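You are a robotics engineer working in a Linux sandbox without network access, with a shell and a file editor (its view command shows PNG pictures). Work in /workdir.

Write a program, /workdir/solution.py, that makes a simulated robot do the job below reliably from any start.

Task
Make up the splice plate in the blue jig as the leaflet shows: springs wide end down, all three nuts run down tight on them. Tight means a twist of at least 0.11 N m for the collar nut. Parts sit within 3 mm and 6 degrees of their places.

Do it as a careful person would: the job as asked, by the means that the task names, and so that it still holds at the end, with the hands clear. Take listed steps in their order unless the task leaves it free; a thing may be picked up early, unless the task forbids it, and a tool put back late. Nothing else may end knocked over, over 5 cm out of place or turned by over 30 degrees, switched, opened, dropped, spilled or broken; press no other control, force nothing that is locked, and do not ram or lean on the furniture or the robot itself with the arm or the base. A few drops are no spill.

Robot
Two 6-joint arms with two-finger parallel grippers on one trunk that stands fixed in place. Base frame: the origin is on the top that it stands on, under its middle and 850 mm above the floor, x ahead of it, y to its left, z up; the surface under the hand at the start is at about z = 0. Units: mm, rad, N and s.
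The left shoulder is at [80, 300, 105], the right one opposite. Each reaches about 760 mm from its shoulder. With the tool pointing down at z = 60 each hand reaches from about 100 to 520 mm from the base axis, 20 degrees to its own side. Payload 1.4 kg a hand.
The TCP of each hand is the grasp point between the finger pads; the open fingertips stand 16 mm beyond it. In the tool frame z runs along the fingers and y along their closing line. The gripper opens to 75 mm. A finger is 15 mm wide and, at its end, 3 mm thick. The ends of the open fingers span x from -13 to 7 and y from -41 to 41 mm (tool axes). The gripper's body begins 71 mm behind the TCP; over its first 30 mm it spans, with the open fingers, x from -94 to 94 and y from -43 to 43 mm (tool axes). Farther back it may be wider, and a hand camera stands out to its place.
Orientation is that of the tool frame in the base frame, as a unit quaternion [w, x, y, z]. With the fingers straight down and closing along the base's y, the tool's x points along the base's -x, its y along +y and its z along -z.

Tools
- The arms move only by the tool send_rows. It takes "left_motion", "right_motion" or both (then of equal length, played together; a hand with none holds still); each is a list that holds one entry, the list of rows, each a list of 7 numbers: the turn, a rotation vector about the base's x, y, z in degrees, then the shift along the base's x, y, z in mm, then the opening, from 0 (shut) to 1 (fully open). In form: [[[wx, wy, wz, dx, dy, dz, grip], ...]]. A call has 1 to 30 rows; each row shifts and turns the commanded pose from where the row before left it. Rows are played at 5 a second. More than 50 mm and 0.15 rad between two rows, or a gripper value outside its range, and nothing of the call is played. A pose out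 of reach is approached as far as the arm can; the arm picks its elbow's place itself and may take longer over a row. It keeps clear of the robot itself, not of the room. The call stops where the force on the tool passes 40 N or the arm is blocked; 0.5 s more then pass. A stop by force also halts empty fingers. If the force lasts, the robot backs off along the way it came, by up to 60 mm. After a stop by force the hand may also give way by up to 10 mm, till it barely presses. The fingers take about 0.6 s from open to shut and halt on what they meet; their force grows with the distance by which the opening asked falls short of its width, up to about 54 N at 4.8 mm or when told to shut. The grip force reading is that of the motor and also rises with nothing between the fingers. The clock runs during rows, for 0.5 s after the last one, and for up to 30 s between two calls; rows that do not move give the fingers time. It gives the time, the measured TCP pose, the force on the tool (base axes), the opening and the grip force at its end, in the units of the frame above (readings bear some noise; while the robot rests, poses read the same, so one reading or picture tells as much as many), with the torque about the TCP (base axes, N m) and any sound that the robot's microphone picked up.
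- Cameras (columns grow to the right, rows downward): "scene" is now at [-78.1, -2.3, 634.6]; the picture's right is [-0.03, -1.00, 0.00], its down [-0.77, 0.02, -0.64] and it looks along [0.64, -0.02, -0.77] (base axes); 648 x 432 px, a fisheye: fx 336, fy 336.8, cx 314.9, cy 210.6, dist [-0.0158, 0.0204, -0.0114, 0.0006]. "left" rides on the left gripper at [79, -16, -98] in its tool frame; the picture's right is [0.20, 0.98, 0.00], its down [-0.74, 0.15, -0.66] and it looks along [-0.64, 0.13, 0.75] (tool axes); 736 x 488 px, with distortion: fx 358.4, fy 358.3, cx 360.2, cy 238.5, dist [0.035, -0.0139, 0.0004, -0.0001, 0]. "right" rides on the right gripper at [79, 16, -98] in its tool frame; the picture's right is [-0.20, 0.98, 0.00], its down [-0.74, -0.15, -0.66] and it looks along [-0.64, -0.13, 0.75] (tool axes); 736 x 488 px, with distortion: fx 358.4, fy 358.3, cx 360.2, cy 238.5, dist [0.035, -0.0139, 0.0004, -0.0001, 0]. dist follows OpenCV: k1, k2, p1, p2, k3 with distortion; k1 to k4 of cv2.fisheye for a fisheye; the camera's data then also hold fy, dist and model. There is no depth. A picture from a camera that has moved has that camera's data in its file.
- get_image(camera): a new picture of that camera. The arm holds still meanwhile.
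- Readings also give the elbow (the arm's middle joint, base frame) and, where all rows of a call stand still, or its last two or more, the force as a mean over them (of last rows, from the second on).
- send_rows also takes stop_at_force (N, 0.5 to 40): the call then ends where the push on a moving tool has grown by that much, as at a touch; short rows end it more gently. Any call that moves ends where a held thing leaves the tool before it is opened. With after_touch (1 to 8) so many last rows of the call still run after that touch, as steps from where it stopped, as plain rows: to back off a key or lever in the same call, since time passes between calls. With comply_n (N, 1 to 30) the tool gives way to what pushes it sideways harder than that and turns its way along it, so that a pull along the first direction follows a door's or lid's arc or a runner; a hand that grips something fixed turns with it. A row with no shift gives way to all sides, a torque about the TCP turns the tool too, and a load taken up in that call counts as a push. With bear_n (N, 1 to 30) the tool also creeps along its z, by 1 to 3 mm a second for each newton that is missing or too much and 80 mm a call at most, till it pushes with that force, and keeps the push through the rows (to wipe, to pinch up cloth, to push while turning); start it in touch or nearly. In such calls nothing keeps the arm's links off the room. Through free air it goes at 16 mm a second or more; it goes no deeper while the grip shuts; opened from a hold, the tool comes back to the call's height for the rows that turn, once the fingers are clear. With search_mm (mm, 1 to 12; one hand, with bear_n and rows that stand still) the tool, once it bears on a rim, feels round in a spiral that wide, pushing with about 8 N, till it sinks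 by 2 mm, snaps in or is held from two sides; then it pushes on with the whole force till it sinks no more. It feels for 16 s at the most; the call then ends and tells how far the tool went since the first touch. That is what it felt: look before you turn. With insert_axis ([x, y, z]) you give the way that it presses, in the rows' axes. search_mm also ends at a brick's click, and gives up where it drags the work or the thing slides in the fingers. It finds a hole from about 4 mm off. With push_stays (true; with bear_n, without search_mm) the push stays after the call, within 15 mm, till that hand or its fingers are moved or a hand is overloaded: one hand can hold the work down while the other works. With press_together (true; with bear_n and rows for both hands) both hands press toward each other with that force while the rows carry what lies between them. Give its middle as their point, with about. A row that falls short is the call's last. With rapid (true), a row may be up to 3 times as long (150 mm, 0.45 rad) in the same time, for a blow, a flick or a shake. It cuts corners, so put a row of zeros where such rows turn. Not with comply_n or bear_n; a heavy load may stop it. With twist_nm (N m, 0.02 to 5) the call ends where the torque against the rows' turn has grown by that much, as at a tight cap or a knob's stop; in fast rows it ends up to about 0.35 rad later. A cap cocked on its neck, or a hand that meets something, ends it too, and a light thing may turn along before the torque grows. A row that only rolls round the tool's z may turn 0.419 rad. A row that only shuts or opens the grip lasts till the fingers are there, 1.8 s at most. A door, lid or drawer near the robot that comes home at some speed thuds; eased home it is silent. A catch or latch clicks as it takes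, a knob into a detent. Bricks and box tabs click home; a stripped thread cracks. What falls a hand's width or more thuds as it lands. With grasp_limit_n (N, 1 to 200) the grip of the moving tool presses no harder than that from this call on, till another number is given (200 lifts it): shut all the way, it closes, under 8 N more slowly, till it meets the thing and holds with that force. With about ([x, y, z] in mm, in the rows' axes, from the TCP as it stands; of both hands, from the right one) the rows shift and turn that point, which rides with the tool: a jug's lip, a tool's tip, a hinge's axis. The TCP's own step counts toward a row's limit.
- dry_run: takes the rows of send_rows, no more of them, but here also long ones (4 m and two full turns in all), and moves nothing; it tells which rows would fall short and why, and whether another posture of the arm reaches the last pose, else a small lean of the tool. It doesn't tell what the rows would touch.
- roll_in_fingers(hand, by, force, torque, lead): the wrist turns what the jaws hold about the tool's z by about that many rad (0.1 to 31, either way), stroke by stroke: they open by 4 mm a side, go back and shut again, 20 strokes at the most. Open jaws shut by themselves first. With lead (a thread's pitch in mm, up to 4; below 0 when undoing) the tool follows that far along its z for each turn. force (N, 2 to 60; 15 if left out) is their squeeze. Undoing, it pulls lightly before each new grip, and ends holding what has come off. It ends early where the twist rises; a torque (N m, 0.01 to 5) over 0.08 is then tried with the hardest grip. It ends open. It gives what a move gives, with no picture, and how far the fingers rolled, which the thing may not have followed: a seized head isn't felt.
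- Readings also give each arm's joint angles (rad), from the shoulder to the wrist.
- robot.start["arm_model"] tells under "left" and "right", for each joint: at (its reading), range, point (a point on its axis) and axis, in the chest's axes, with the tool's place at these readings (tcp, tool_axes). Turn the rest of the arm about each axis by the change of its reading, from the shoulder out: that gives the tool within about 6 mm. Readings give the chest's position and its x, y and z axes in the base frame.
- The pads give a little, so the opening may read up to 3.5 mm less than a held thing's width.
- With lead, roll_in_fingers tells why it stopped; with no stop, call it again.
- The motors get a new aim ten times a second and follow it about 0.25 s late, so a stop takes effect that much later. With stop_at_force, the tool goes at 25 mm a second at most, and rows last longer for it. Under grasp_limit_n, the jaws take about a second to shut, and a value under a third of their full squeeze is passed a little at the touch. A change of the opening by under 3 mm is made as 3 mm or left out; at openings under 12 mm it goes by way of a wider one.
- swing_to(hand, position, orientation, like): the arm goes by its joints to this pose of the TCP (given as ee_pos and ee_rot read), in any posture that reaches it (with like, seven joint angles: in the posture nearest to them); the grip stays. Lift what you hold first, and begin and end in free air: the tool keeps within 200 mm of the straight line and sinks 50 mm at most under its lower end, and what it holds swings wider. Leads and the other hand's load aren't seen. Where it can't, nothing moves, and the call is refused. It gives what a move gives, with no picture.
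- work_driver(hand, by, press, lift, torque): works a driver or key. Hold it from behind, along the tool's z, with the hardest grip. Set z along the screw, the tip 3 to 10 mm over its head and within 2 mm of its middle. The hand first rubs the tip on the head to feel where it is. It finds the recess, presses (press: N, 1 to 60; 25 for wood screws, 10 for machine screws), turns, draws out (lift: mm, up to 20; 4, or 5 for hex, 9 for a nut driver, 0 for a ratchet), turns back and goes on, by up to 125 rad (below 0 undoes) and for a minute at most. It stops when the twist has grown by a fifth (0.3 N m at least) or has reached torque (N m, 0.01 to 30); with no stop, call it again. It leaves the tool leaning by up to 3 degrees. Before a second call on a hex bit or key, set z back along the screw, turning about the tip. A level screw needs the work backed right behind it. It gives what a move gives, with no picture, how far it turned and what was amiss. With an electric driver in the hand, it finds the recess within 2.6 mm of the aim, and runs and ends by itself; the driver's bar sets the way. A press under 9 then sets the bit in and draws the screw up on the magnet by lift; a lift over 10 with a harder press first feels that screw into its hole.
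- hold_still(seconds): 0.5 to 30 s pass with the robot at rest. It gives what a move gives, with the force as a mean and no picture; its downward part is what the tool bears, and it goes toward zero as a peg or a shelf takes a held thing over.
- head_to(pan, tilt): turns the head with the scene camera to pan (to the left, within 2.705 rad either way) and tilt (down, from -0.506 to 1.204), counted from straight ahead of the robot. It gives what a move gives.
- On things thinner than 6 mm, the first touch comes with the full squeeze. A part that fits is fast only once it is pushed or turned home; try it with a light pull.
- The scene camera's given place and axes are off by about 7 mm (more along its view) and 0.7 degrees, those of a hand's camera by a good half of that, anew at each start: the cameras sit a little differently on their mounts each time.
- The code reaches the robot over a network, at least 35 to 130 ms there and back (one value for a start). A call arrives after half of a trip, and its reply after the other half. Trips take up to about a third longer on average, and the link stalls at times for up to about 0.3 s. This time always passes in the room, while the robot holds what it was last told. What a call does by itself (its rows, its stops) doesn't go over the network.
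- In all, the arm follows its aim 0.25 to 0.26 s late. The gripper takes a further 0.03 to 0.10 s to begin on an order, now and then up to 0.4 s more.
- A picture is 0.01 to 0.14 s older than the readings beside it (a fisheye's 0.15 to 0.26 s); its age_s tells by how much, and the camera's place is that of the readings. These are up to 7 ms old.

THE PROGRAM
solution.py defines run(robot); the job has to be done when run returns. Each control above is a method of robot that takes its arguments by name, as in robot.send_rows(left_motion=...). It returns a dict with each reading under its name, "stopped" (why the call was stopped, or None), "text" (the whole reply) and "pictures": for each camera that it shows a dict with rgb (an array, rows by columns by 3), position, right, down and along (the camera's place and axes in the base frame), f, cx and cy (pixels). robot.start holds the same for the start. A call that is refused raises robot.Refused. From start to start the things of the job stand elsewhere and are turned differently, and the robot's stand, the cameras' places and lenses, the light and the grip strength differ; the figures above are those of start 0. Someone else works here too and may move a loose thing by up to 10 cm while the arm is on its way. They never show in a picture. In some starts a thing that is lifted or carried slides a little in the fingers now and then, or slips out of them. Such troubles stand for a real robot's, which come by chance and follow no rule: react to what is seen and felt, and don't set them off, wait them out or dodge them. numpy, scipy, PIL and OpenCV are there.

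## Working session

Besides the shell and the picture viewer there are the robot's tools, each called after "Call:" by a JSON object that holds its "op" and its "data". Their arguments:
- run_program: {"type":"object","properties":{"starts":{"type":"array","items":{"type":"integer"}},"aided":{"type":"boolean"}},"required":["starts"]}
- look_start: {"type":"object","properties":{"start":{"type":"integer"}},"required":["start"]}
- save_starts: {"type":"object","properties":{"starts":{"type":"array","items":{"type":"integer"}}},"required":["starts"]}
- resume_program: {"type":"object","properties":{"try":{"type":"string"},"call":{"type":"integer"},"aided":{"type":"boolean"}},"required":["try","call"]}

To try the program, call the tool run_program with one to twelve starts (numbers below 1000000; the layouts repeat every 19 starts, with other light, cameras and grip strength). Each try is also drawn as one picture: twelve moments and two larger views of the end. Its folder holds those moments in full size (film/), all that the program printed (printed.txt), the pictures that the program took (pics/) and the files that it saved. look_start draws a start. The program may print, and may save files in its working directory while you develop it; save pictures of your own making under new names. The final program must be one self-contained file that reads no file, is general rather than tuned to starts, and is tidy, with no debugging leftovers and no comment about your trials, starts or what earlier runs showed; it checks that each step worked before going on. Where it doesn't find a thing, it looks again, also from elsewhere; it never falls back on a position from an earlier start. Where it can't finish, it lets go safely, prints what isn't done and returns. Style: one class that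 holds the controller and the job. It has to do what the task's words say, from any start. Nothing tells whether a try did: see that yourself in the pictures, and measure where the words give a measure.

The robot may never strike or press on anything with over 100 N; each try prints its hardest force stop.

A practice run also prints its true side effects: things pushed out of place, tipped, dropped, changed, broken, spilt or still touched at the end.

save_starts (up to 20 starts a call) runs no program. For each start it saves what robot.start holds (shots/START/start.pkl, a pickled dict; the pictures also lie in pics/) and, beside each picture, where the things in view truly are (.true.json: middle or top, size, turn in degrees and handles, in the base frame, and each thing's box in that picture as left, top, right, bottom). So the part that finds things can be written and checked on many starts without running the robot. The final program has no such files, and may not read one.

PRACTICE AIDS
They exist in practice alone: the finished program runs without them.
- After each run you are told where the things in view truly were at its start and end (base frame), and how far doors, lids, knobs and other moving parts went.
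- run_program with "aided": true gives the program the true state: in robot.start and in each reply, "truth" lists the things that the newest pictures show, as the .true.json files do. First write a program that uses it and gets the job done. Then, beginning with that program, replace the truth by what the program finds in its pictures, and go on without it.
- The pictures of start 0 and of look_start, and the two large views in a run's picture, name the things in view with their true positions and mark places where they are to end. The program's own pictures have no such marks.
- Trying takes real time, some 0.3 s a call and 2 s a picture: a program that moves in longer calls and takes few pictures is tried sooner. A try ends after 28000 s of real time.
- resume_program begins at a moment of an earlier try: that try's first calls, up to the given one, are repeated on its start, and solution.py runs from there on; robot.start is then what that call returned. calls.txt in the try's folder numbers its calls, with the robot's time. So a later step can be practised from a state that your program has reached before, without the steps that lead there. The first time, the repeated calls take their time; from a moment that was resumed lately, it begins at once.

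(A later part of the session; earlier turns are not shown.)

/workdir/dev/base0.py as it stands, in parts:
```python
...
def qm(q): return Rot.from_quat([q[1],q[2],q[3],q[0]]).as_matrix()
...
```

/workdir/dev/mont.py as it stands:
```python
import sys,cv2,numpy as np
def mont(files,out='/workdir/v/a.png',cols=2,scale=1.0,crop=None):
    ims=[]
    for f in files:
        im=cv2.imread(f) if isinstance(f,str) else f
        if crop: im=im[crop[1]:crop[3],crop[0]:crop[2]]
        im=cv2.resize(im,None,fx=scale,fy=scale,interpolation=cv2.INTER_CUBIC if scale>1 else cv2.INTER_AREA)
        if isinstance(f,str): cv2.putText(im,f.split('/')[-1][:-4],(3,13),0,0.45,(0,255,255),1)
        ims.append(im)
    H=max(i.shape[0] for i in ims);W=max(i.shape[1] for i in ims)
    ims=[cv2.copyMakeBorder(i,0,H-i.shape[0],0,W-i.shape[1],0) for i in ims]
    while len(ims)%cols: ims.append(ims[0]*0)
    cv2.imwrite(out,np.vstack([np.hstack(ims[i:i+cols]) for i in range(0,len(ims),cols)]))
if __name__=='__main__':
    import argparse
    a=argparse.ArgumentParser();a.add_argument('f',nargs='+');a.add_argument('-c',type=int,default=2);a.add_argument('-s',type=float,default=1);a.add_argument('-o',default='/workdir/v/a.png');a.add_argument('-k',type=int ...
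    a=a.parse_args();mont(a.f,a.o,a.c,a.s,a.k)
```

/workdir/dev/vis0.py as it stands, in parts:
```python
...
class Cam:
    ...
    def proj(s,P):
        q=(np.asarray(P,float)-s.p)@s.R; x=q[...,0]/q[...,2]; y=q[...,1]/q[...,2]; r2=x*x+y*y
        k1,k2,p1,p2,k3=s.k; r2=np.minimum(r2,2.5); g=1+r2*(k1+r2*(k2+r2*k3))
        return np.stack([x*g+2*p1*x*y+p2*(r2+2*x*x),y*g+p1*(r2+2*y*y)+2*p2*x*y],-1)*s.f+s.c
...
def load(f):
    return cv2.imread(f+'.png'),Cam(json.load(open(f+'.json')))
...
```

Call:
{"op": "run_program", "data": {"starts": [0,7,8,19], "aided": true}}

```text
start 0: the program ran to its end; ended at 115 s after 95 calls; force stops 0; side effects: none; picture: runs/004_start0/film.png
truly, at the start (base frame, mm): splice plate middle [280.0, 393.0, 27.0], turned -90.0 degrees; bare bolt middle [224.0, 330.0, 38.0], turned 135.0 degrees; dished washer middle [280.0, -155.0, 23.0], turned -90.0 degrees; cone spring middle [344.0, -168.0, 23.0], turned -151.0 degrees; bare bolt middle [206.0, 414.0, 38.0], turned -150.0 degrees; dished washer middle [280.0, -220.0, 23.0], turned -90.0 degrees; cone spring middle [369.0, -224.0, 23.0], turned 128.0 degrees; bare bolt middle [210.0, 212.0, 38.0], turned 118.0 degrees; dished washer middle [280.0, -285.0, 23.0], turned -90.0 degrees; cone spring middle [350.0, -285.0, 23.0], turned -90.0 degrees; collar nut middle [315.0, -95.0, 19.0], turned 154.0 degrees; collar nut middle [420.0, -220.0, 19.0], turned -90.0 degrees; collar nut middle [232.0, -313.0, 19.0], turned 175.0 degrees; bolt jig middle [280.0, 100.0, 24.0], turned -90.0 degrees; green kit board middle [375.0, 100.0, 12.0], turned -90.0 degrees; leaflet middle [473.0, 100.0, 145.0], turned -90.0 degrees
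truly, at the end (base frame, mm): splice plate middle [280.0, 393.0, 27.0], turned -90.0 degrees; bare bolt middle [224.0, 330.0, 38.0], turned 135.0 degrees; dished washer middle [280.0, -155.0, 23.0], turned -90.0 degrees; cone spring middle [344.0, -168.0, 23.0], turned -151.0 degrees; bare bolt middle [206.0, 414.0, 38.0], turned -150.0 degrees; dished washer middle [280.0, -220.0, 23.0], turned -90.0 degrees; cone spring middle [369.0, -224.0, 23.0], turned 128.0 degrees; bare bolt middle [210.0, 212.0, 38.0], turned 118.0 degrees; dished washer middle [280.0, -285.0, 23.0], turned -90.0 degrees; cone spring middle [350.0, -285.0, 23.0], turned -90.0 degrees; collar nut middle [315.0, -95.0, 19.0], turned 154.0 degrees; collar nut middle [420.0, -220.0, 19.0], turned -90.0 degrees; collar nut middle [232.0, -313.0, 19.0], turned 175.0 degrees; bolt jig middle [280.0, 100.0, 24.0], turned -90.0 degrees; green kit board middle [375.0, 100.0, 12.0], turned -90.0 degrees; leaflet middle [473.0, 100.0, 145.0], turned -90.0 degrees
truly, parts that move: flange nut turns from 0 (shut) to 3703 (open) degrees: 0 at the start, 0 to 0 on the way, 0 at the end; sprung washer slides from 0 (shut) to 18 (open) mm: -0 at the start, -0 to 8 on the way, -0 at the end
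 F [3.2, 0.8, 1.5] w 75.0 None t 66.0
left to [280. 351. 100.] err [-4.9  1.6 -3.2] [-3.2 -3.2  1. ] F [2.5, -0.7, 0.6] w 75.0 None t 67.2
left to [280. 352. 100.] err [-4.5  1.  -2.8] [-3.2 -3.2  1. ] F [-0.9, -1.3, -2.9] w 75.0 None t 68.4
left to [280. 351. 100.] err [-4.4  2.  -2.8] [-3.2 -3.3  1. ] F [-1.1, -1.2, -1.3] w 75.0 None t 69.6
left to [280. 350. 100.] err [-4.5  2.1 -2.4] [-3.2 -3.3  0.8] F [1.0, -0.4, -1.9] w 75.0 None t 70.8
left to [280. 350.  99.] err [-4.5  2.1 -1.5] [-3.2 -3.3  0.8] F [2.2, 0.3, 0.8] w 75.0 None t 71.9
left to [280. 350.  98.] err [-4.4  2.  -1. ] [-3.2 -3.2  0.8] F [1.5, 0.6, 1.9] w 75.0 None t 73.1
left to [280. 350.  97.] err [-4.   1.9 -0.3] [-3.2 -3.3  0.8] F [0.4, 0.6, 1.1] w 75.0 None t 74.3
left to [280. 350.  98.] err [-4.1  1.9 -1.2] [-3.2 -3.3  0.8] F [2.1, 0.5, 1.2] w 75.0 None t 75.5
left to [280. 350.  99.] err [-4.1  1.9 -2.2] [-3.2 -3.3  0.8] F [1.7, 0.5, 1.4] w 75.0 None t 76.7
[-4.2  1.9 -2.3]
right to [ 280. -220.  130.] err [-1.7 -0.2  0.5] [0.3 0.6 0.2] F [4.1, 0.4, 1.1] w 75.0 None t 82.7
right to [ 280. -220.   70.] err [-0.1  0.1  1.4] [0.3 0.6 0. ] F [-2.1, 0.2, 0.1] w 75.0 None t 84.5
right to [ 280. -155.   70.] err [-1.3  1.   0.2] [0.2 0.5 0.5] F [-3.5, -1.4, -1.7] w 75.0 None t 86.4
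right to [ 280. -100.  130.] err [-0.7  0.4  0.9] [0.5 0.2 0.3] F [-3.5, -2.7, -2.1] w 75.0 None t 88.5
right to [280.   0. 110.] err [0.5 1.4 0.1] [0.5 0.2 0.3] F [-3.9, -4.6, -2.0] w 75.0 None t 90.8
right to [280.   0. 110.] err [0.1 1.3 0.4] [ 0.5  0.2 -0.4] F [-2.2, -1.3, -1.4] w 75.0 None t 93.5
right to [280.   0. 110.] err [-1.9  1.1 -0.8] [-0.1  0.5 -0.3] F [2.2, 1.0, 0.4] w 75.0 None t 95.8
right to [280.  50. 110.] err [-2.3 -0.3 -1.3] [-0.6  0.5  0.4] F [2.6, 3.6, 0.9] w 75.0 None t 98.2
right to [280.   0. 110.] err [1.3 0.8 1.3] [-0.1 -0.6  0.5] F [-3.5, -4.5, -1.8] w 75.0 None t 100.9
right to [ 280. -100.  130.] err [-0.8 -1.5 -0.6] [-0.5  0.2  0.6] F [3.5, 1.2, 1.1] w 75.0 None t 103.2
right to [ 220. -200.  170.] err [ 3.4 -0.9 -1.8] [-1.   0.2 -2.1] F [-1.1, 0.4, -2.3] w 75.0 None t 106.7
left to [220.  20. 130.] err [-3.6 -2.4 -1.3] [-4.4 -3.7 -0.5] F [-2.0, 2.6, -1.5] w 75.0 None t 110.1
right to [220. -90. 170.] err [-5.1  0.2 -0.3] [0.1 0.6 1.3] F [-1.1, -1.1, -0.5] w 75.0 None t 111.7
left to [220.  20. 130.] err [-4.9 -2.2 -1.3] [-4.  -3.6  0.2] F [-3.2, 3.4, -1.9] w 0.0 None t 112.9
left to [220.  20. 130.] err [-1.9 -1.4 -2.2] [-5.4 -1.4 45.6] F [-2.4, 3.3, -0.2] w 22.1 None t 114.3

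start 7: the program ran to its end; ended at 116 s after 95 calls; force stops 0; side effects: none; picture: runs/004_start7/film.png
truly, at the start (base frame, mm): splice plate middle [280.0, 343.0, 27.0], turned -90.0 degrees; bare bolt middle [435.0, 292.0, 38.0], turned -88.0 degrees; dished washer middle [280.0, -205.0, 23.0], turned -90.0 degrees; cone spring middle [337.0, -143.0, 23.0], turned 93.0 degrees; bare bolt middle [195.0, 385.0, 38.0], turned -173.0 degrees; dished washer middle [280.0, -270.0, 23.0], turned -90.0 degrees; cone spring middle [345.0, -255.0, 23.0], turned 76.0 degrees; bare bolt middle [200.0, 312.0, 38.0], turned -67.0 degrees; dished washer middle [280.0, -335.0, 23.0], turned -90.0 degrees; cone spring middle [372.0, -373.0, 23.0], turned -47.0 degrees; collar nut middle [209.0, -32.0, 19.0], turned -27.0 degrees; collar nut middle [395.0, -274.0, 19.0], turned 38.0 degrees; collar nut middle [432.0, -372.0, 19.0], turned -34.0 degrees; bolt jig middle [280.0, 50.0, 24.0], turned -90.0 degrees; green kit board middle [375.0, 50.0, 12.0], turned -90.0 degrees; leaflet middle [473.0, 50.0, 145.0], turned -90.0 degrees
truly, at the end (base frame, mm): splice plate middle [280.0, 343.0, 27.0], turned -90.0 degrees; dished washer middle [280.0, -205.0, 23.0], turned -90.0 degrees; cone spring middle [337.0, -143.0, 23.0], turned 93.0 degrees; bare bolt middle [195.0, 385.0, 38.0], turned -173.0 degrees; dished washer middle [280.0, -270.0, 23.0], turned -90.0 degrees; cone spring middle [345.0, -255.0, 23.0], turned 76.0 degrees; bare bolt middle [200.0, 312.0, 38.0], turned -67.0 degrees; dished washer middle [280.0, -335.0, 23.0], turned -90.0 degrees; cone spring middle [372.0, -373.0, 23.0], turned -47.0 degrees; collar nut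 middle [209.0, -32.0, 19.0], turned -27.0 degrees; bolt jig middle [280.0, 50.0, 24.0], turned -90.0 degrees; green kit board middle [375.0, 50.0, 12.0], turned -90.0 degrees; leaflet middle [473.0, 50.0, 145.0], turned -90.0 degrees
truly, parts that move: flange nut turns from 0 (shut) to 3703 (open) degrees: 0 at the start, 0 to 0 on the way, 0 at the end; sprung washer slides from 0 (shut) to 18 (open) mm: -0 at the start, -0 to 8 on the way, -0 at the end; flange nut turns from 0 (shut) to 2051 (open) degrees: 0 at the start, 0 to 0 on the way, 0 at the end
.2, 1.7] w 74.9 None t 66.5
left to [280. 301. 100.] err [-5.8  1.4 -2.1] [-6.4 -6.8  2.1] F [1.0, -0.2, 0.5] w 74.9 None t 67.7
left to [280. 302. 100.] err [-5.7  1.2 -2.3] [-6.4 -6.8  2.1] F [1.2, -0.5, 0.7] w 74.9 None t 68.9
left to [280. 301. 100.] err [-5.7  1.9 -2.4] [-6.4 -6.8  2.1] F [1.6, -0.4, 1.1] w 74.9 None t 70.1
left to [280. 300. 100.] err [-5.9  1.9 -2.2] [-6.4 -6.7  1.8] F [2.6, -0.5, 1.2] w 74.9 None t 71.3
left to [280. 300.  99.] err [-6.8  2.7 -1.9] [-6.4 -6.7  1.9] F [2.0, 0.5, 1.9] w 74.9 None t 72.5
left to [280. 300.  98.] err [-6.8  2.5 -1.4] [-6.4 -6.7  1.9] F [1.7, -0.2, 1.9] w 74.9 None t 73.7
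left to [280. 300.  97.] err [-6.6  2.2 -2. ] [-6.4 -6.7  1.9] F [1.0, 0.8, 0.7] w 74.9 None t 74.9
left to [280. 300.  98.] err [-6.4  2.1 -2.7] [-6.4 -6.7  1.8] F [-0.7, 0.3, -1.3] w 74.9 None t 76.1
left to [280. 300.  99.] err [-6.3  2.1 -3.7] [-6.4 -6.7  1.8] F [-0.7, -0.6, -1.6] w 74.9 None t 77.2
[-6.1  2.1 -3.5]
right to [ 280. -270.  130.] err [ 0.7 -0.1 -0.4] [0.3 0.2 0.7] F [4.3, -1.6, 1.6] w 74.9 None t 83.0
right to [ 280. -270.   70.] err [0.3 1.1 2.2] [0.3 0.1 0.6] F [0.7, -1.2, 1.6] w 74.9 None t 84.9
right to [ 280. -205.   70.] err [-3.4 -0.6  0.2] [0.2 0.2 0.7] F [-3.8, -1.5, -1.0] w 74.9 None t 86.8
right to [ 280. -150.  130.] err [-0.1  0.2 -1.8] [ 0.5 -0.2  0.7] F [-3.4, -2.2, -2.2] w 74.9 None t 88.9
right to [280. -50. 110.] err [-0.2 -2.1  1.4] [0.2 0.1 0.7] F [-2.8, -3.0, -1.3] w 74.9 None t 91.2
right to [280. -50. 110.] err [0.  1.9 0.4] [ 0.4 -0.2 -0.8] F [-1.4, -2.1, -0.7] w 74.9 None t 93.9
right to [280. -50. 110.] err [-1.6  0.3 -1.2] [-0.1  0.2 -0.7] F [3.8, 3.5, 0.3] w 74.9 None t 96.2
right to [280.   0. 110.] err [-1.6 -1.2 -0.7] [-0.4  0.6  0.5] F [3.0, 3.1, -0.3] w 74.9 None t 98.7
right to [280. -50. 110.] err [ 1.8 -0.2 -0.8] [ 0.3 -0.8  0.8] F [-3.3, -3.5, -2.1] w 74.9 None t 101.4
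right to [ 280. -150.  130.] err [ 0.3  2.3 -1.3] [-0.2 -0.3  0.3] F [2.8, 1.5, 0.5] w 74.9 None t 103.7
right to [ 220. -200.  170.] err [ 3.2 -2.4 -1.4] [-0.8  0.1 -2.2] F [0.5, 1.3, -0.9] w 74.9 None t 107.2
left to [220.  20. 130.] err [-6.2  1.8 -1.4] [-7.7 -7.   0.5] F [-1.5, 2.9, -2.2] w 74.9 None t 110.2
right to [220. -90. 170.] err [-5.  -1.2 -0.4] [-0.2  0.4  1.4] F [-1.3, -1.9, -2.8] w 74.9 None t 111.8
left to [220.  20. 130.] err [-6.5  3.8 -1.6] [-7.1 -6.7  1. ] F [1.2, -2.0, 0.8] w 0.0 None t 113.1
left to [220.  20. 130.] err [-4.2  1.6 -1.5] [-9.9  1.3 12.9] F [-2.0, 3.5, -0.9] w 22.0 None t 115.5

start 8: the program ran to its end; ended at 111 s after 95 calls; force stops 0; side effects: none; picture: runs/004_start8/film.png
truly, at the start (base frame, mm): splice plate middle [230.0, 393.0, 27.0], turned -90.0 degrees; bare bolt middle [425.0, 500.0, 38.0], turned -14.0 degrees; dished washer middle [230.0, -155.0, 23.0], turned -90.0 degrees; cone spring middle [300.0, -155.0, 23.0], turned -90.0 degrees; bare bolt middle [386.0, 386.0, 38.0], turned 116.0 degrees; dished washer middle [230.0, -220.0, 23.0], turned -90.0 degrees; cone spring middle [401.0, -218.0, 23.0], turned 52.0 degrees; bare bolt middle [393.0, 446.0, 38.0], turned -69.0 degrees; dished washer middle [230.0, -285.0, 23.0], turned -90.0 degrees; cone spring middle [429.0, -290.0, 23.0], turned 160.0 degrees; collar nut middle [347.0, -169.0, 19.0], turned 158.0 degrees; collar nut middle [348.0, -233.0, 19.0], turned -52.0 degrees; collar nut middle [368.0, -335.0, 13.0], turned 174.0 degrees; leaflet middle [423.0, 100.0, 145.0], turned -90.0 degrees; green kit board middle [325.0, 100.0, 12.0], turned -90.0 degrees; bolt jig middle [230.0, 100.0, 24.0], turned -90.0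 degrees
truly, at the end (base frame, mm): splice plate middle [230.0, 393.0, 27.0], turned -90.0 degrees; bare bolt middle [425.0, 500.0, 38.0], turned -14.0 degrees; dished washer middle [230.0, -155.0, 23.0], turned -90.0 degrees; cone spring middle [300.0, -155.0, 23.0], turned -90.0 degrees; bare bolt middle [386.0, 386.0, 38.0], turned 116.0 degrees; dished washer middle [230.0, -220.0, 23.0], turned -90.0 degrees; cone spring middle [401.0, -218.0, 23.0], turned 52.0 degrees; bare bolt middle [393.0, 446.0, 38.0], turned -69.0 degrees; dished washer middle [230.0, -285.0, 23.0], turned -90.0 degrees; cone spring middle [429.0, -290.0, 23.0], turned 160.0 degrees; collar nut middle [347.0, -169.0, 19.0], turned 158.0 degrees; collar nut middle [348.0, -233.0, 19.0], turned -52.0 degrees; collar nut middle [368.0, -335.0, 13.0], turned 174.0 degrees; bolt jig middle [230.0, 100.0, 24.0], turned -90.0 degrees; green kit board middle [325.0, 100.0, 12.0], turned -90.0 degrees; leaflet middle [423.0, 100.0, 145.0], turned -90.0 degrees
truly, parts that move: flange nut turns from 0 (shut) to 3703 (open) degrees: -0 at the start, -0 to -0 on the way, 0 at the end; sprung washer slides from 0 (shut) to 18 (open) mm: -0 at the start, -0 to -0 on the way, -0 at the end; flange nut turns from 0 (shut) to 2051 (open) degrees: 0 at the start, 0 to 0 on the way, 0 at the end
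[2.3, 0.5, 1.0] w 75.0 None t 63.7
left to [230. 351. 100.] err [-3.5  1.7 -2.3] [-2.6 -2.8  1.1] F [1.9, 0.4, 0.2] w 75.0 None t 64.8
left to [230. 352. 100.] err [-3.8  1.7 -2.5] [-2.6 -2.8  1. ] F [-0.8, -0.7, -0.8] w 75.0 None t 66.0
left to [230. 351. 100.] err [-3.5  2.  -2.6] [-2.6 -2.8  0.8] F [1.4, 0.9, 0.9] w 75.0 None t 67.1
left to [230. 350. 100.] err [-3.6  2.3 -2.3] [-2.6 -2.8  0.7] F [2.5, 0.2, 1.0] w 75.0 None t 68.3
left to [230. 350.  99.] err [-4.1  1.5 -2.1] [-2.8 -2.6  0.6] F [2.3, 1.0, 0.5] w 75.0 None t 69.4
left to [230. 350.  98.] err [-4.4  1.9 -1.6] [-2.8 -2.6  0.7] F [3.0, 1.2, 1.5] w 75.0 None t 70.5
left to [230. 350.  97.] err [-4.3  1.6 -1.3] [-2.8 -2.6  0.6] F [1.4, 1.0, 1.2] w 75.0 None t 71.7
left to [230. 350.  98.] err [-4.2  1.3 -2.3] [-2.8 -2.6  0.5] F [1.4, 1.9, 0.8] w 75.0 None t 72.8
left to [230. 350.  99.] err [-4.2  1.7 -3.1] [-2.8 -2.6  0.6] F [-0.4, -0.2, -1.4] w 75.0 None t 74.0
[-4.   1.8 -2.9]
right to [ 230. -220.  130.] err [ 0.6  0.  -0.3] [0.6 0.1 0.3] F [2.8, 0.7, 1.8] w 75.0 None t 80.2
right to [ 230. -220.   70.] err [-1.9 -0.1  0.6] [0.5 0.3 0.3] F [-0.8, -1.4, 1.2] w 75.0 None t 82.0
right to [ 230. -155.   70.] err [-2.6 -1.  -0.6] [0.2 0.5 0.5] F [-0.8, -1.2, -0.5] w 75.0 None t 83.8
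right to [ 230. -100.  130.] err [-0.9  0.6  0. ] [0.6 0.  0.5] F [-2.5, -3.4, -1.8] w 75.0 None t 85.8
right to [230.   0. 110.] err [-0.7 -0.3  0.7] [0.3 0.2 0.3] F [-3.3, -3.8, -1.6] w 75.0 None t 88.0
right to [230.   0. 110.] err [-0.9  0.9  0.8] [ 0.7  0.1 -0.7] F [-2.8, -4.6, -1.6] w 75.0 None t 90.6
right to [230.   0. 110.] err [-0.2  0.6 -0.9] [ 0.4  0.2 -0.4] F [2.7, 2.9, 1.6] w 75.0 None t 92.8
right to [230.  50. 110.] err [-2.4 -2.  -2.2] [-0.5  0.5  0.6] F [3.3, 3.8, 0.5] w 75.0 None t 95.2
right to [230.   0. 110.] err [ 1.6 -0.3  0.7] [ 0.3 -0.8  0.6] F [-0.4, -0.6, 0.6] w 75.0 None t 97.8
right to [ 230. -100.  130.] err [ 1.4 -0.6 -0.7] [-0.3 -0.5  0.6] F [2.6, 2.1, 0.3] w 75.0 None t 100.0
right to [ 220. -200.  170.] err [ 2.8 -2.3 -1.6] [-0.9  0.2 -2.3] F [-2.3, 0.9, -2.1] w 75.0 None t 103.4
left to [220.  20. 130.] err [-3.1 -1.9 -1.7] [-4.  -3.  -0.5] F [-2.1, 2.5, -2.5] w 75.0 None t 106.8
right to [220. -90. 170.] err [-4.9 -1.1 -1. ] [0.  0.6 1.6] F [-1.0, -1.4, -1.9] w 75.0 None t 108.3
left to [220.  20. 130.] err [-4.  -1.6 -1.5] [-3.4 -2.9  0.2] F [1.2, -1.6, 1.8] w 0.0 None t 109.5
left to [220.  20. 130.] err [-1.8  0.4 -2. ] [-4.3 -1.1 47.9] F [-0.8, 1.5, 0.8] w 22.0 None t 110.7

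start 19: the program ran to its end; ended at 115 s after 95 calls; force stops 0; side effects: none; picture: runs/004_start19/film.png
truly, at the start (base frame, mm): splice plate middle [280.0, 393.0, 27.0], turned -90.0 degrees; bare bolt middle [224.0, 330.0, 38.0], turned 135.0 degrees; dished washer middle [280.0, -155.0, 23.0], turned -90.0 degrees; cone spring middle [344.0, -168.0, 23.0], turned -151.0 degrees; bare bolt middle [206.0, 414.0, 38.0], turned -150.0 degrees; dished washer middle [280.0, -220.0, 23.0], turned -90.0 degrees; cone spring middle [369.0, -224.0, 23.0], turned 128.0 degrees; bare bolt middle [210.0, 212.0, 38.0], turned 118.0 degrees; dished washer middle [280.0, -285.0, 23.0], turned -90.0 degrees; cone spring middle [350.0, -285.0, 23.0], turned -90.0 degrees; collar nut middle [315.0, -95.0, 19.0], turned 154.0 degrees; collar nut middle [420.0, -220.0, 19.0], turned -90.0 degrees; collar nut middle [232.0, -313.0, 19.0], turned 175.0 degrees; bolt jig middle [280.0, 100.0, 24.0], turned -90.0 degrees; green kit board middle [375.0, 100.0, 12.0], turned -90.0 degrees; leaflet middle [473.0, 100.0, 145.0], turned -90.0 degrees
truly, at the end (base frame, mm): splice plate middle [280.0, 393.0, 27.0], turned -90.0 degrees; bare bolt middle [224.0, 330.0, 38.0], turned 135.0 degrees; dished washer middle [280.0, -155.0, 23.0], turned -90.0 degrees; cone spring middle [344.0, -168.0, 23.0], turned -151.0 degrees; bare bolt middle [206.0, 414.0, 38.0], turned -150.0 degrees; dished washer middle [280.0, -220.0, 23.0], turned -90.0 degrees; cone spring middle [369.0, -224.0, 23.0], turned 128.0 degrees; bare bolt middle [210.0, 212.0, 38.0], turned 118.0 degrees; dished washer middle [280.0, -285.0, 23.0], turned -90.0 degrees;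 cone spring middle [350.0, -285.0, 23.0], turned -90.0 degrees; collar nut middle [315.0, -95.0, 19.0], turned 154.0 degrees; collar nut middle [420.0, -220.0, 19.0], turned -90.0 degrees; collar nut middle [232.0, -313.0, 19.0], turned 175.0 degrees; bolt jig middle [280.0, 100.0, 24.0], turned -90.0 degrees; green kit board middle [375.0, 100.0, 12.0], turned -90.0 degrees; leaflet middle [473.0, 100.0, 145.0], turned -90.0 degrees
truly, parts that move: flange nut turns from 0 (shut) to 3703 (open) degrees: -0 at the start, -0 to -0 on the way, 0 at the end; sprung washer slides from 0 (shut) to 18 (open) mm: -0 at the start, -0 to 8 on the way, -0 at the end; flange nut turns from 0 (shut) to 3703 (open) degrees: -0 at the start, -0 to -0 on the way, -0 at the end; flange nut turns from 0 (shut) to 3703 (open) degrees: -0 at the start, -0 to -0 on the way, -0 at the end
F [3.2, 1.1, 0.5] w 75.0 None t 66.2
left to [280. 351. 100.] err [-4.5  1.1 -1.8] [-3.2 -3.1  1.3] F [3.5, 1.3, 1.2] w 75.0 None t 67.4
left to [280. 352. 100.] err [-4.6  0.6 -1.9] [-3.2 -3.1  1.3] F [2.8, 0.3, 0.9] w 75.0 None t 68.6
left to [280. 351. 100.] err [-4.5  1.1 -1.9] [-3.2 -3.1  1.1] F [1.1, 0.2, 0.6] w 75.0 None t 69.8
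left to [280. 350. 100.] err [-4.5  1.4 -2.1] [-3.2 -3.   1. ] F [1.1, 1.3, 0.5] w 75.0 None t 71.0
left to [280. 350.  99.] err [-4.1  1.3 -1.6] [-3.3 -3.   1. ] F [1.5, 1.3, 0.9] w 75.0 None t 72.2
left to [280. 350.  98.] err [-4.5  1.2 -1.8] [-3.3 -3.   1. ] F [3.4, 1.6, 1.2] w 75.0 None t 73.3
left to [280. 350.  97.] err [-4.6  1.2 -0.8] [-3.3 -3.   1. ] F [1.8, 1.0, 1.1] w 75.0 None t 74.5
left to [280. 350.  98.] err [-4.6  1.6 -1.9] [-3.3 -3.1  1.1] F [-0.9, 0.1, -0.3] w 75.0 None t 75.7
left to [280. 350.  99.] err [-4.4  1.3 -2.6] [-3.3 -3.   1. ] F [-1.5, 0.9, -1.6] w 75.0 None t 76.9
[-4.1  1.3 -2.4]
right to [ 280. -220.  130.] err [-1.5  0.4  0. ] [0.3 0.6 0.5] F [3.6, 0.4, 1.0] w 75.0 None t 82.9
right to [ 280. -220.   70.] err [-1.   0.3  1.2] [0.5 0.2 0.2] F [-0.1, 0.3, 1.8] w 75.0 None t 84.8
right to [ 280. -155.   70.] err [-1.5 -0.1  0.3] [0.3 0.2 0.5] F [-3.0, -1.8, -1.2] w 75.0 None t 86.7
right to [ 280. -100.  130.] err [-1.1  1.6 -0.2] [0.3 0.  0.3] F [-3.6, -2.9, -2.5] w 75.0 None t 88.8
right to [280.   0. 110.] err [-0.9  1.8  0.8] [0.5 0.  0.3] F [-3.2, -4.5, -1.8] w 75.0 None t 91.0
right to [280.   0. 110.] err [0.3 1.5 0.9] [ 0.5 -0.  -0.3] F [-3.7, -5.2, -2.8] w 75.0 None t 93.7
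right to [280.   0. 110.] err [-2.   0.  -1.6] [-0.2  0.6 -0.6] F [3.8, 5.5, 1.0] w 75.0 None t 96.0
right to [280.  50. 110.] err [-2.4 -1.1 -2.4] [-0.5  0.8  0.7] F [2.7, 4.0, 0.6] w 75.0 None t 98.5
right to [280.   0. 110.] err [1.5 0.2 1. ] [ 0.1 -0.5  0.7] F [-4.4, -4.6, -3.3] w 75.0 None t 101.2
right to [ 280. -100.  130.] err [ 1.  -0.5 -0.8] [-0.5  0.   0.3] F [2.8, 3.3, 0.9] w 75.0 None t 103.5
right to [ 220. -200.  170.] err [ 1.7 -1.  -1.7] [-0.8  0.1 -1.3] F [-1.1, 2.0, -1.6] w 75.0 None t 107.1
left to [220.  20. 130.] err [-4.4 -1.8 -2. ] [-4.5 -3.6 -0.1] F [-1.9, 2.7, -2.5] w 75.0 None t 110.5
right to [220. -90. 170.] err [-6.1 -0.5 -1.1] [-0.1  0.6  1.4] F [-1.1, -1.6, -1.0] w 75.0 None t 112.1
left to [220.  20. 130.] err [-4.8 -1.8 -1.9] [-4.1 -3.4  0.5] F [-1.2, 2.2, -1.4] w 0.0 None t 113.3
left to [220.  20. 130.] err [-2.  -0.2 -2.4] [-5.3 -1.  42.1] F [-1.2, 2.8, -2.1] w 22.0 None t 115.0
```

```bash
cd /workdir; ls runs; cat runs/*_start7/printed.txt | cut -c1-150 | head -48
```

```text
002_start11
003_start0
004_start0
004_start19
004_start7
004_start8
left to [250. 300. 150.] err [ 1.4 -1.3 -0.1] [-0.2 -0.5  0.6] F [2.3, -2.0, 2.0] w 74.9 None t 1.2
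left to [280. 150. 130.] err [-0.9  0.2  2.2] [-0.2  0.3 -0.5] F [-2.6, 1.7, -1.2] w 74.9 None t 3.8
left to [280.  50. 130.] err [ 0.6 -1.3  0.3] [-0.3  0.  -0.5] F [-3.3, 3.3, -1.8] w 74.9 None t 5.9
left to [280. -30. 110.] err [ 0.3 -0.9  1.3] [-0.3  0.  -0.5] F [-3.9, 5.2, -1.6] w 74.9 None t 8.0
left to [280.  50. 130.] err [-2.1 -1.3 -0.7] [0.2 0.5 0.6] F [4.0, -2.7, 1.9] w 74.9 None t 10.1
left to [280.  50.  90.] err [-2.4 -0.3  0.1] [0.1 0.3 0.6] F [1.8, -2.7, 1.2] w 74.9 None t 11.8
left to [280.  50. 130.] err [-1.4 -1.5 -1.2] [-0.1  0.2  0.5] F [-0.9, 0.6, -1.6] w 74.9 None t 13.5
left to [280.  50. 100.] err [-1.4 -0.9  0.6] [0.  0.4 0.7] F [-0.1, 1.0, 2.0] w 74.9 None t 16.2
left to [280.  50. 100.] err [-1.1  0.1 -0.8] [0.1 0.2 0.5] F [3.1, -3.3, 0.6] w 74.9 None t 18.9
left to [280.  50. 100.] err [-0.4 -1.3  0.6] [-0.4 -0.1 -0.5] F [-1.5, 1.6, -1.0] w 74.9 None t 21.5
left to [280.  50. 100.] err [-1.5  1.2 -1.3] [ 0.   0.3 -0.8] F [3.2, -4.0, -0.1] w 74.9 None t 24.2
left to [280.  50. 100.] err [-0.8  1.  -1. ] [ 0.2  0.6 -0.6] F [3.2, -2.8, 0.9] w 74.9 None t 26.9
left to [280.  50. 100.] err [ 0.7 -0.6 -0.6] [-0.3  0.   0.8] F [-3.8, 3.0, -1.9] w 74.9 None t 29.6
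left to [260.  50. 110.] err [-1.2  0.8 -1.3] [ 0.1  0.7 -0.7] F [-0.6, -1.0, -0.2] w 74.9 None t 31.7
left to [280.  50. 110.] err [-3.1 -0.5 -2.3] [-7.3 -7.5 -2.2] F [-3.2, 3.4, -1.6] w 74.9 None t 33.4
left to [280.  50. 110.] err [-5.6  2.  -2.8] [-6.3 -5.   4.9] F [-0.1, -0.6, 0.7] w 74.9 None t 36.2
left to [260. -30. 120.] err [-6.6  2.6 -2.3] [-9.2  0.7 -1.7] F [-1.5, 3.4, -1.4] w 74.9 None t 39.1
left to [230. 150. 130.] err [-5.   1.1 -1.5] [-6.7 -7.2  1. ] F [1.5, -1.1, -0.6] w 74.9 None t 42.0
left to [280. 250. 130.] err [-2.8  2.  -2.7] [-6.5 -7.1  2.1] F [-2.0, 0.2, -1.9] w 74.9 None t 44.3
left to [280. 350. 130.] err [-2.6  2.  -3.1] [-6.4 -6.9  2.1] F [-2.2, -0.2, -2.2] w 74.9 None t 46.4
left to [380. 380. 130.] err [-3.9  0.8 -1.8] [-6.4 -7.   2.1] F [-4.1, -2.5, -2.5] w 74.9 None t 48.7
left to [380. 450. 130.] err [-8.4 -0.3 -2.1] [-2.9 -8.9 -2.3] F [3.4, 2.4, 1.1] w 74.9 None t 51.2
left to [280. 250. 180.] err [-3.6  4.3 -1.9] [-6.4 -7.1  0.8] F [-2.4, 0.4, -2.5] w 74.9 None t 54.5
small steps
left to [280. 300. 100.] err [-5.3  2.6 -0.9] [-6.4 -6.8  2.1] F [0.5, -1.2, 1.4] w 74.9 None t 57.0
left to [280. 300. 100.] err [-5.3  2.6 -0.9] [-6.4 -6.7  2.1] F [-0.5, -1.6, 1.1] w 74.9 None t 58.2
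left to [280. 300. 100.] err [-5.3  2.6 -1. ] [-6.4 -6.7  2.1] F [-0.5, -0.4, 1.9] w 74.9 None t 59.4
left to [281. 300. 100.] err [-5.6  2.6 -2.3] [-6.4 -6.7  2.1] F [-0.3, -1.0, 1.4] w 74.9 None t 60.5
left to [282. 300. 100.] err [-6.6  2.7 -2.3] [-6.4 -6.7  2.1] F [1.1, -0.9, 0.9] w 74.9 None t 61.7
left to [283. 300. 100.] err [-7.4  2.  -2.8] [-6.4 -6.7  1.9] F [-2.6, -1.2, -1.1] w 74.9 None t 62.9
left to [282. 300. 100.] err [-6.4  1.8 -2.7] [-6.4 -6.7  1.8] F [1.0, 0.7, 0.2] w 74.9 None t 64.1
left to [281. 300. 100.] err [-6.2  1.6 -2.8] [-6.4 -6.5  1.8] F [3.5, 0.8, 1.9] w 74.9 None t 65.3
left to [280. 300. 100.] err [-5.8  1.9 -2. ] [-6.4 -6.8  1.8] F [3.3, 1.2, 1.7] w 74.9 None t 66.5
left to [280. 301. 100.] err [-5.8  1.4 -2.1] [-6.4 -6.8  2.1] F [1.0, -0.2, 0.5] w 74.9 None t 67.7
left to [280. 302. 100.] err [-5.7  1.2 -2.3] [-6.4 -6.8  2.1] F [1.2, -0.5, 0.7] w 74.9 None t 68.9
left to [280. 301. 100.] err [-5.7  1.9 -2.4] [-6.4 -6.8  2.1] F [1.6, -0.4, 1.1] w 74.9 None t 70.1
left to [280. 300. 100.] err [-5.9  1.9 -2.2] [-6.4 -6.7  1.8] F [2.6, -0.5, 1.2] w 74.9 None t 71.3
left to [280. 300.  99.] err [-6.8  2.7 -1.9] [-6.4 -6.7  1.9] F [2.0, 0.5, 1.9] w 74.9 None t 72.5
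left to [280. 300.  98.] err [-6.8  2.5 -1.4] [-6.4 -6.7  1.9] F [1.7, -0.2, 1.9] w 74.9 None t 73.7
left to [280. 300.  97.] err [-6.6  2.2 -2. ] [-6.4 -6.7  1.9] F [1.0, 0.8, 0.7] w 74.9 None t 74.9
left to [280. 300.  98.] err [-6.4  2.1 -2.7] [-6.4 -6.7  1.8] F [-0.7, 0.3, -1.3] w 74.9 None t 76.1
left to [280. 300.  99.] err [-6.3  2.1 -3.7] [-6.4 -6.7  1.8] F [-0.7, -0.6, -1.6] w 74.9 None t 77.2
[-6.1  2.1 -3.5]
right to [ 280. -270.  130.] err [ 0.7 -0.1 -0.4] [0.3 0.2 0.7] F [4.3, -1.6, 1.6] w 74.9 None t 83.0
right to [ 280. -270.   70.] err [0.3 1.1 2.2] [0.3 0.1 0.6] F [0.7, -1.2, 1.6] w 74.9 None t 84.9
right to [ 280. -205.   70.] err [-3.4 -0.6  0.2] [0.2 0.2 0.7] F [-3.8, -1.5, -1.0] w 74.9 None t 86.8
right to [ 280. -150.  130.] err [-0.1  0.2 -1.8] [ 0.5 -0.2  0.7] F [-3.4, -2.2, -2.2] w 74.9 None t 88.9
right to [280. -50. 110.] err [-0.2 -2.1  1.4] [0.2 0.1 0.7] F [-2.8, -3.0, -1.3] w 74.9 None t 91.2
```

```bash
cd /workdir
F=($(ls runs/004_start0/pics/*_right.png)); n=${#F[@]}; python3 dev/mont.py ${F[@]:n-3:3} $(ls runs/004_start0/pics/*_left.png | tail -1)
```

```text
(no output)
```

View /workdir/v/a.png

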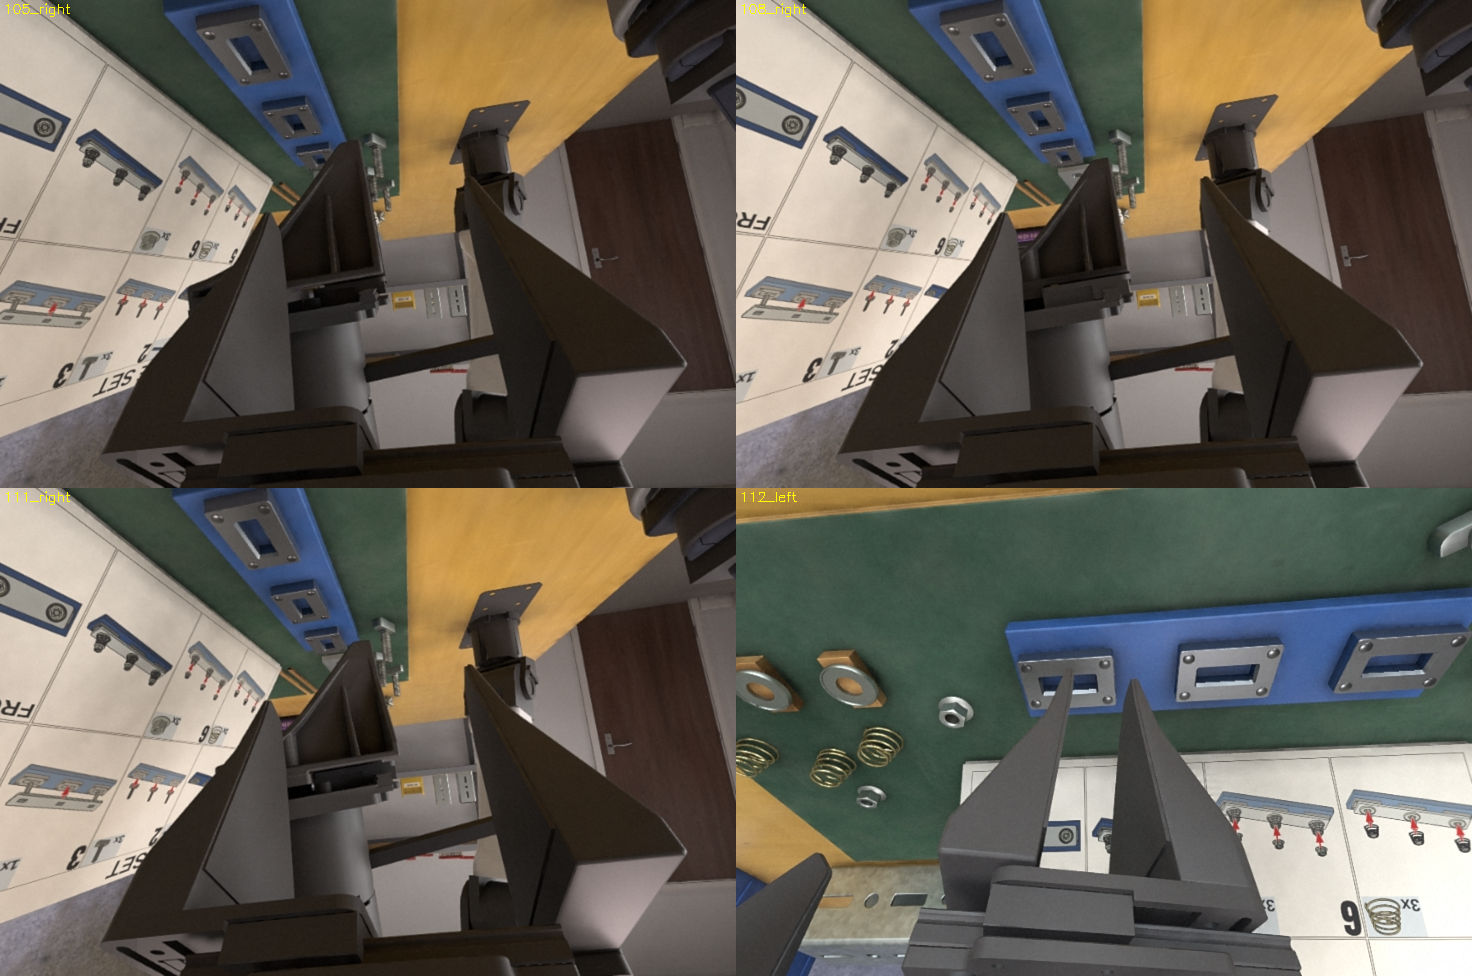

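```bash
cd /workdir && python3 -c "
import sys,pickle; sys.path.insert(0,'dev')
from vis0 import *
from base0 import qm
from mont import mont
L=pickle.load(open('runs/004_start0/log.pkl','rb'))
rd=[e for n,t,k,e,dt in L if n=='send_rows']
o=[]
for f,e,y in [('105',rd[-3],39),('108',rd[-2],2)]:
    im,c=load('runs/004_start0/pics/'+f+'_right')
    p=np.array(e['left_ee_pos']);R=qm(e['left_ee_rot'])
    Z,X=np.meshgrid(np.arange(-110,40,1/4),np.arange(-90,40,1/4),indexing='ij')
    uv=c.proj(p+np.stack([X,X*0-y,Z],-1)@R.T).astype(np.float32)
    r=cv2.remap(im,uv[...,0],uv[...,1],cv2.INTER_CUBIC); r=(255*(r/255.)**.6).astype(np.uint8)
    for x in range(-90,40,10):
        for z in range(-110,40,10): cv2.circle(r,((x+90)*4,(z+110)*4),1+2*(x==0 and z==0),(0,255,255),-1)
    o.append(r)
im,c=load('runs/004_start0/pics/112_left')
o.append(cv2.resize((255*(im[160:310,290:420]/255.)**.7).astype(np.uint8),None,fx=4,fy=4,interpolation=cv2.INTER_CUBIC))
mont(o,cols=3)
"
```

```text
(no output)
```

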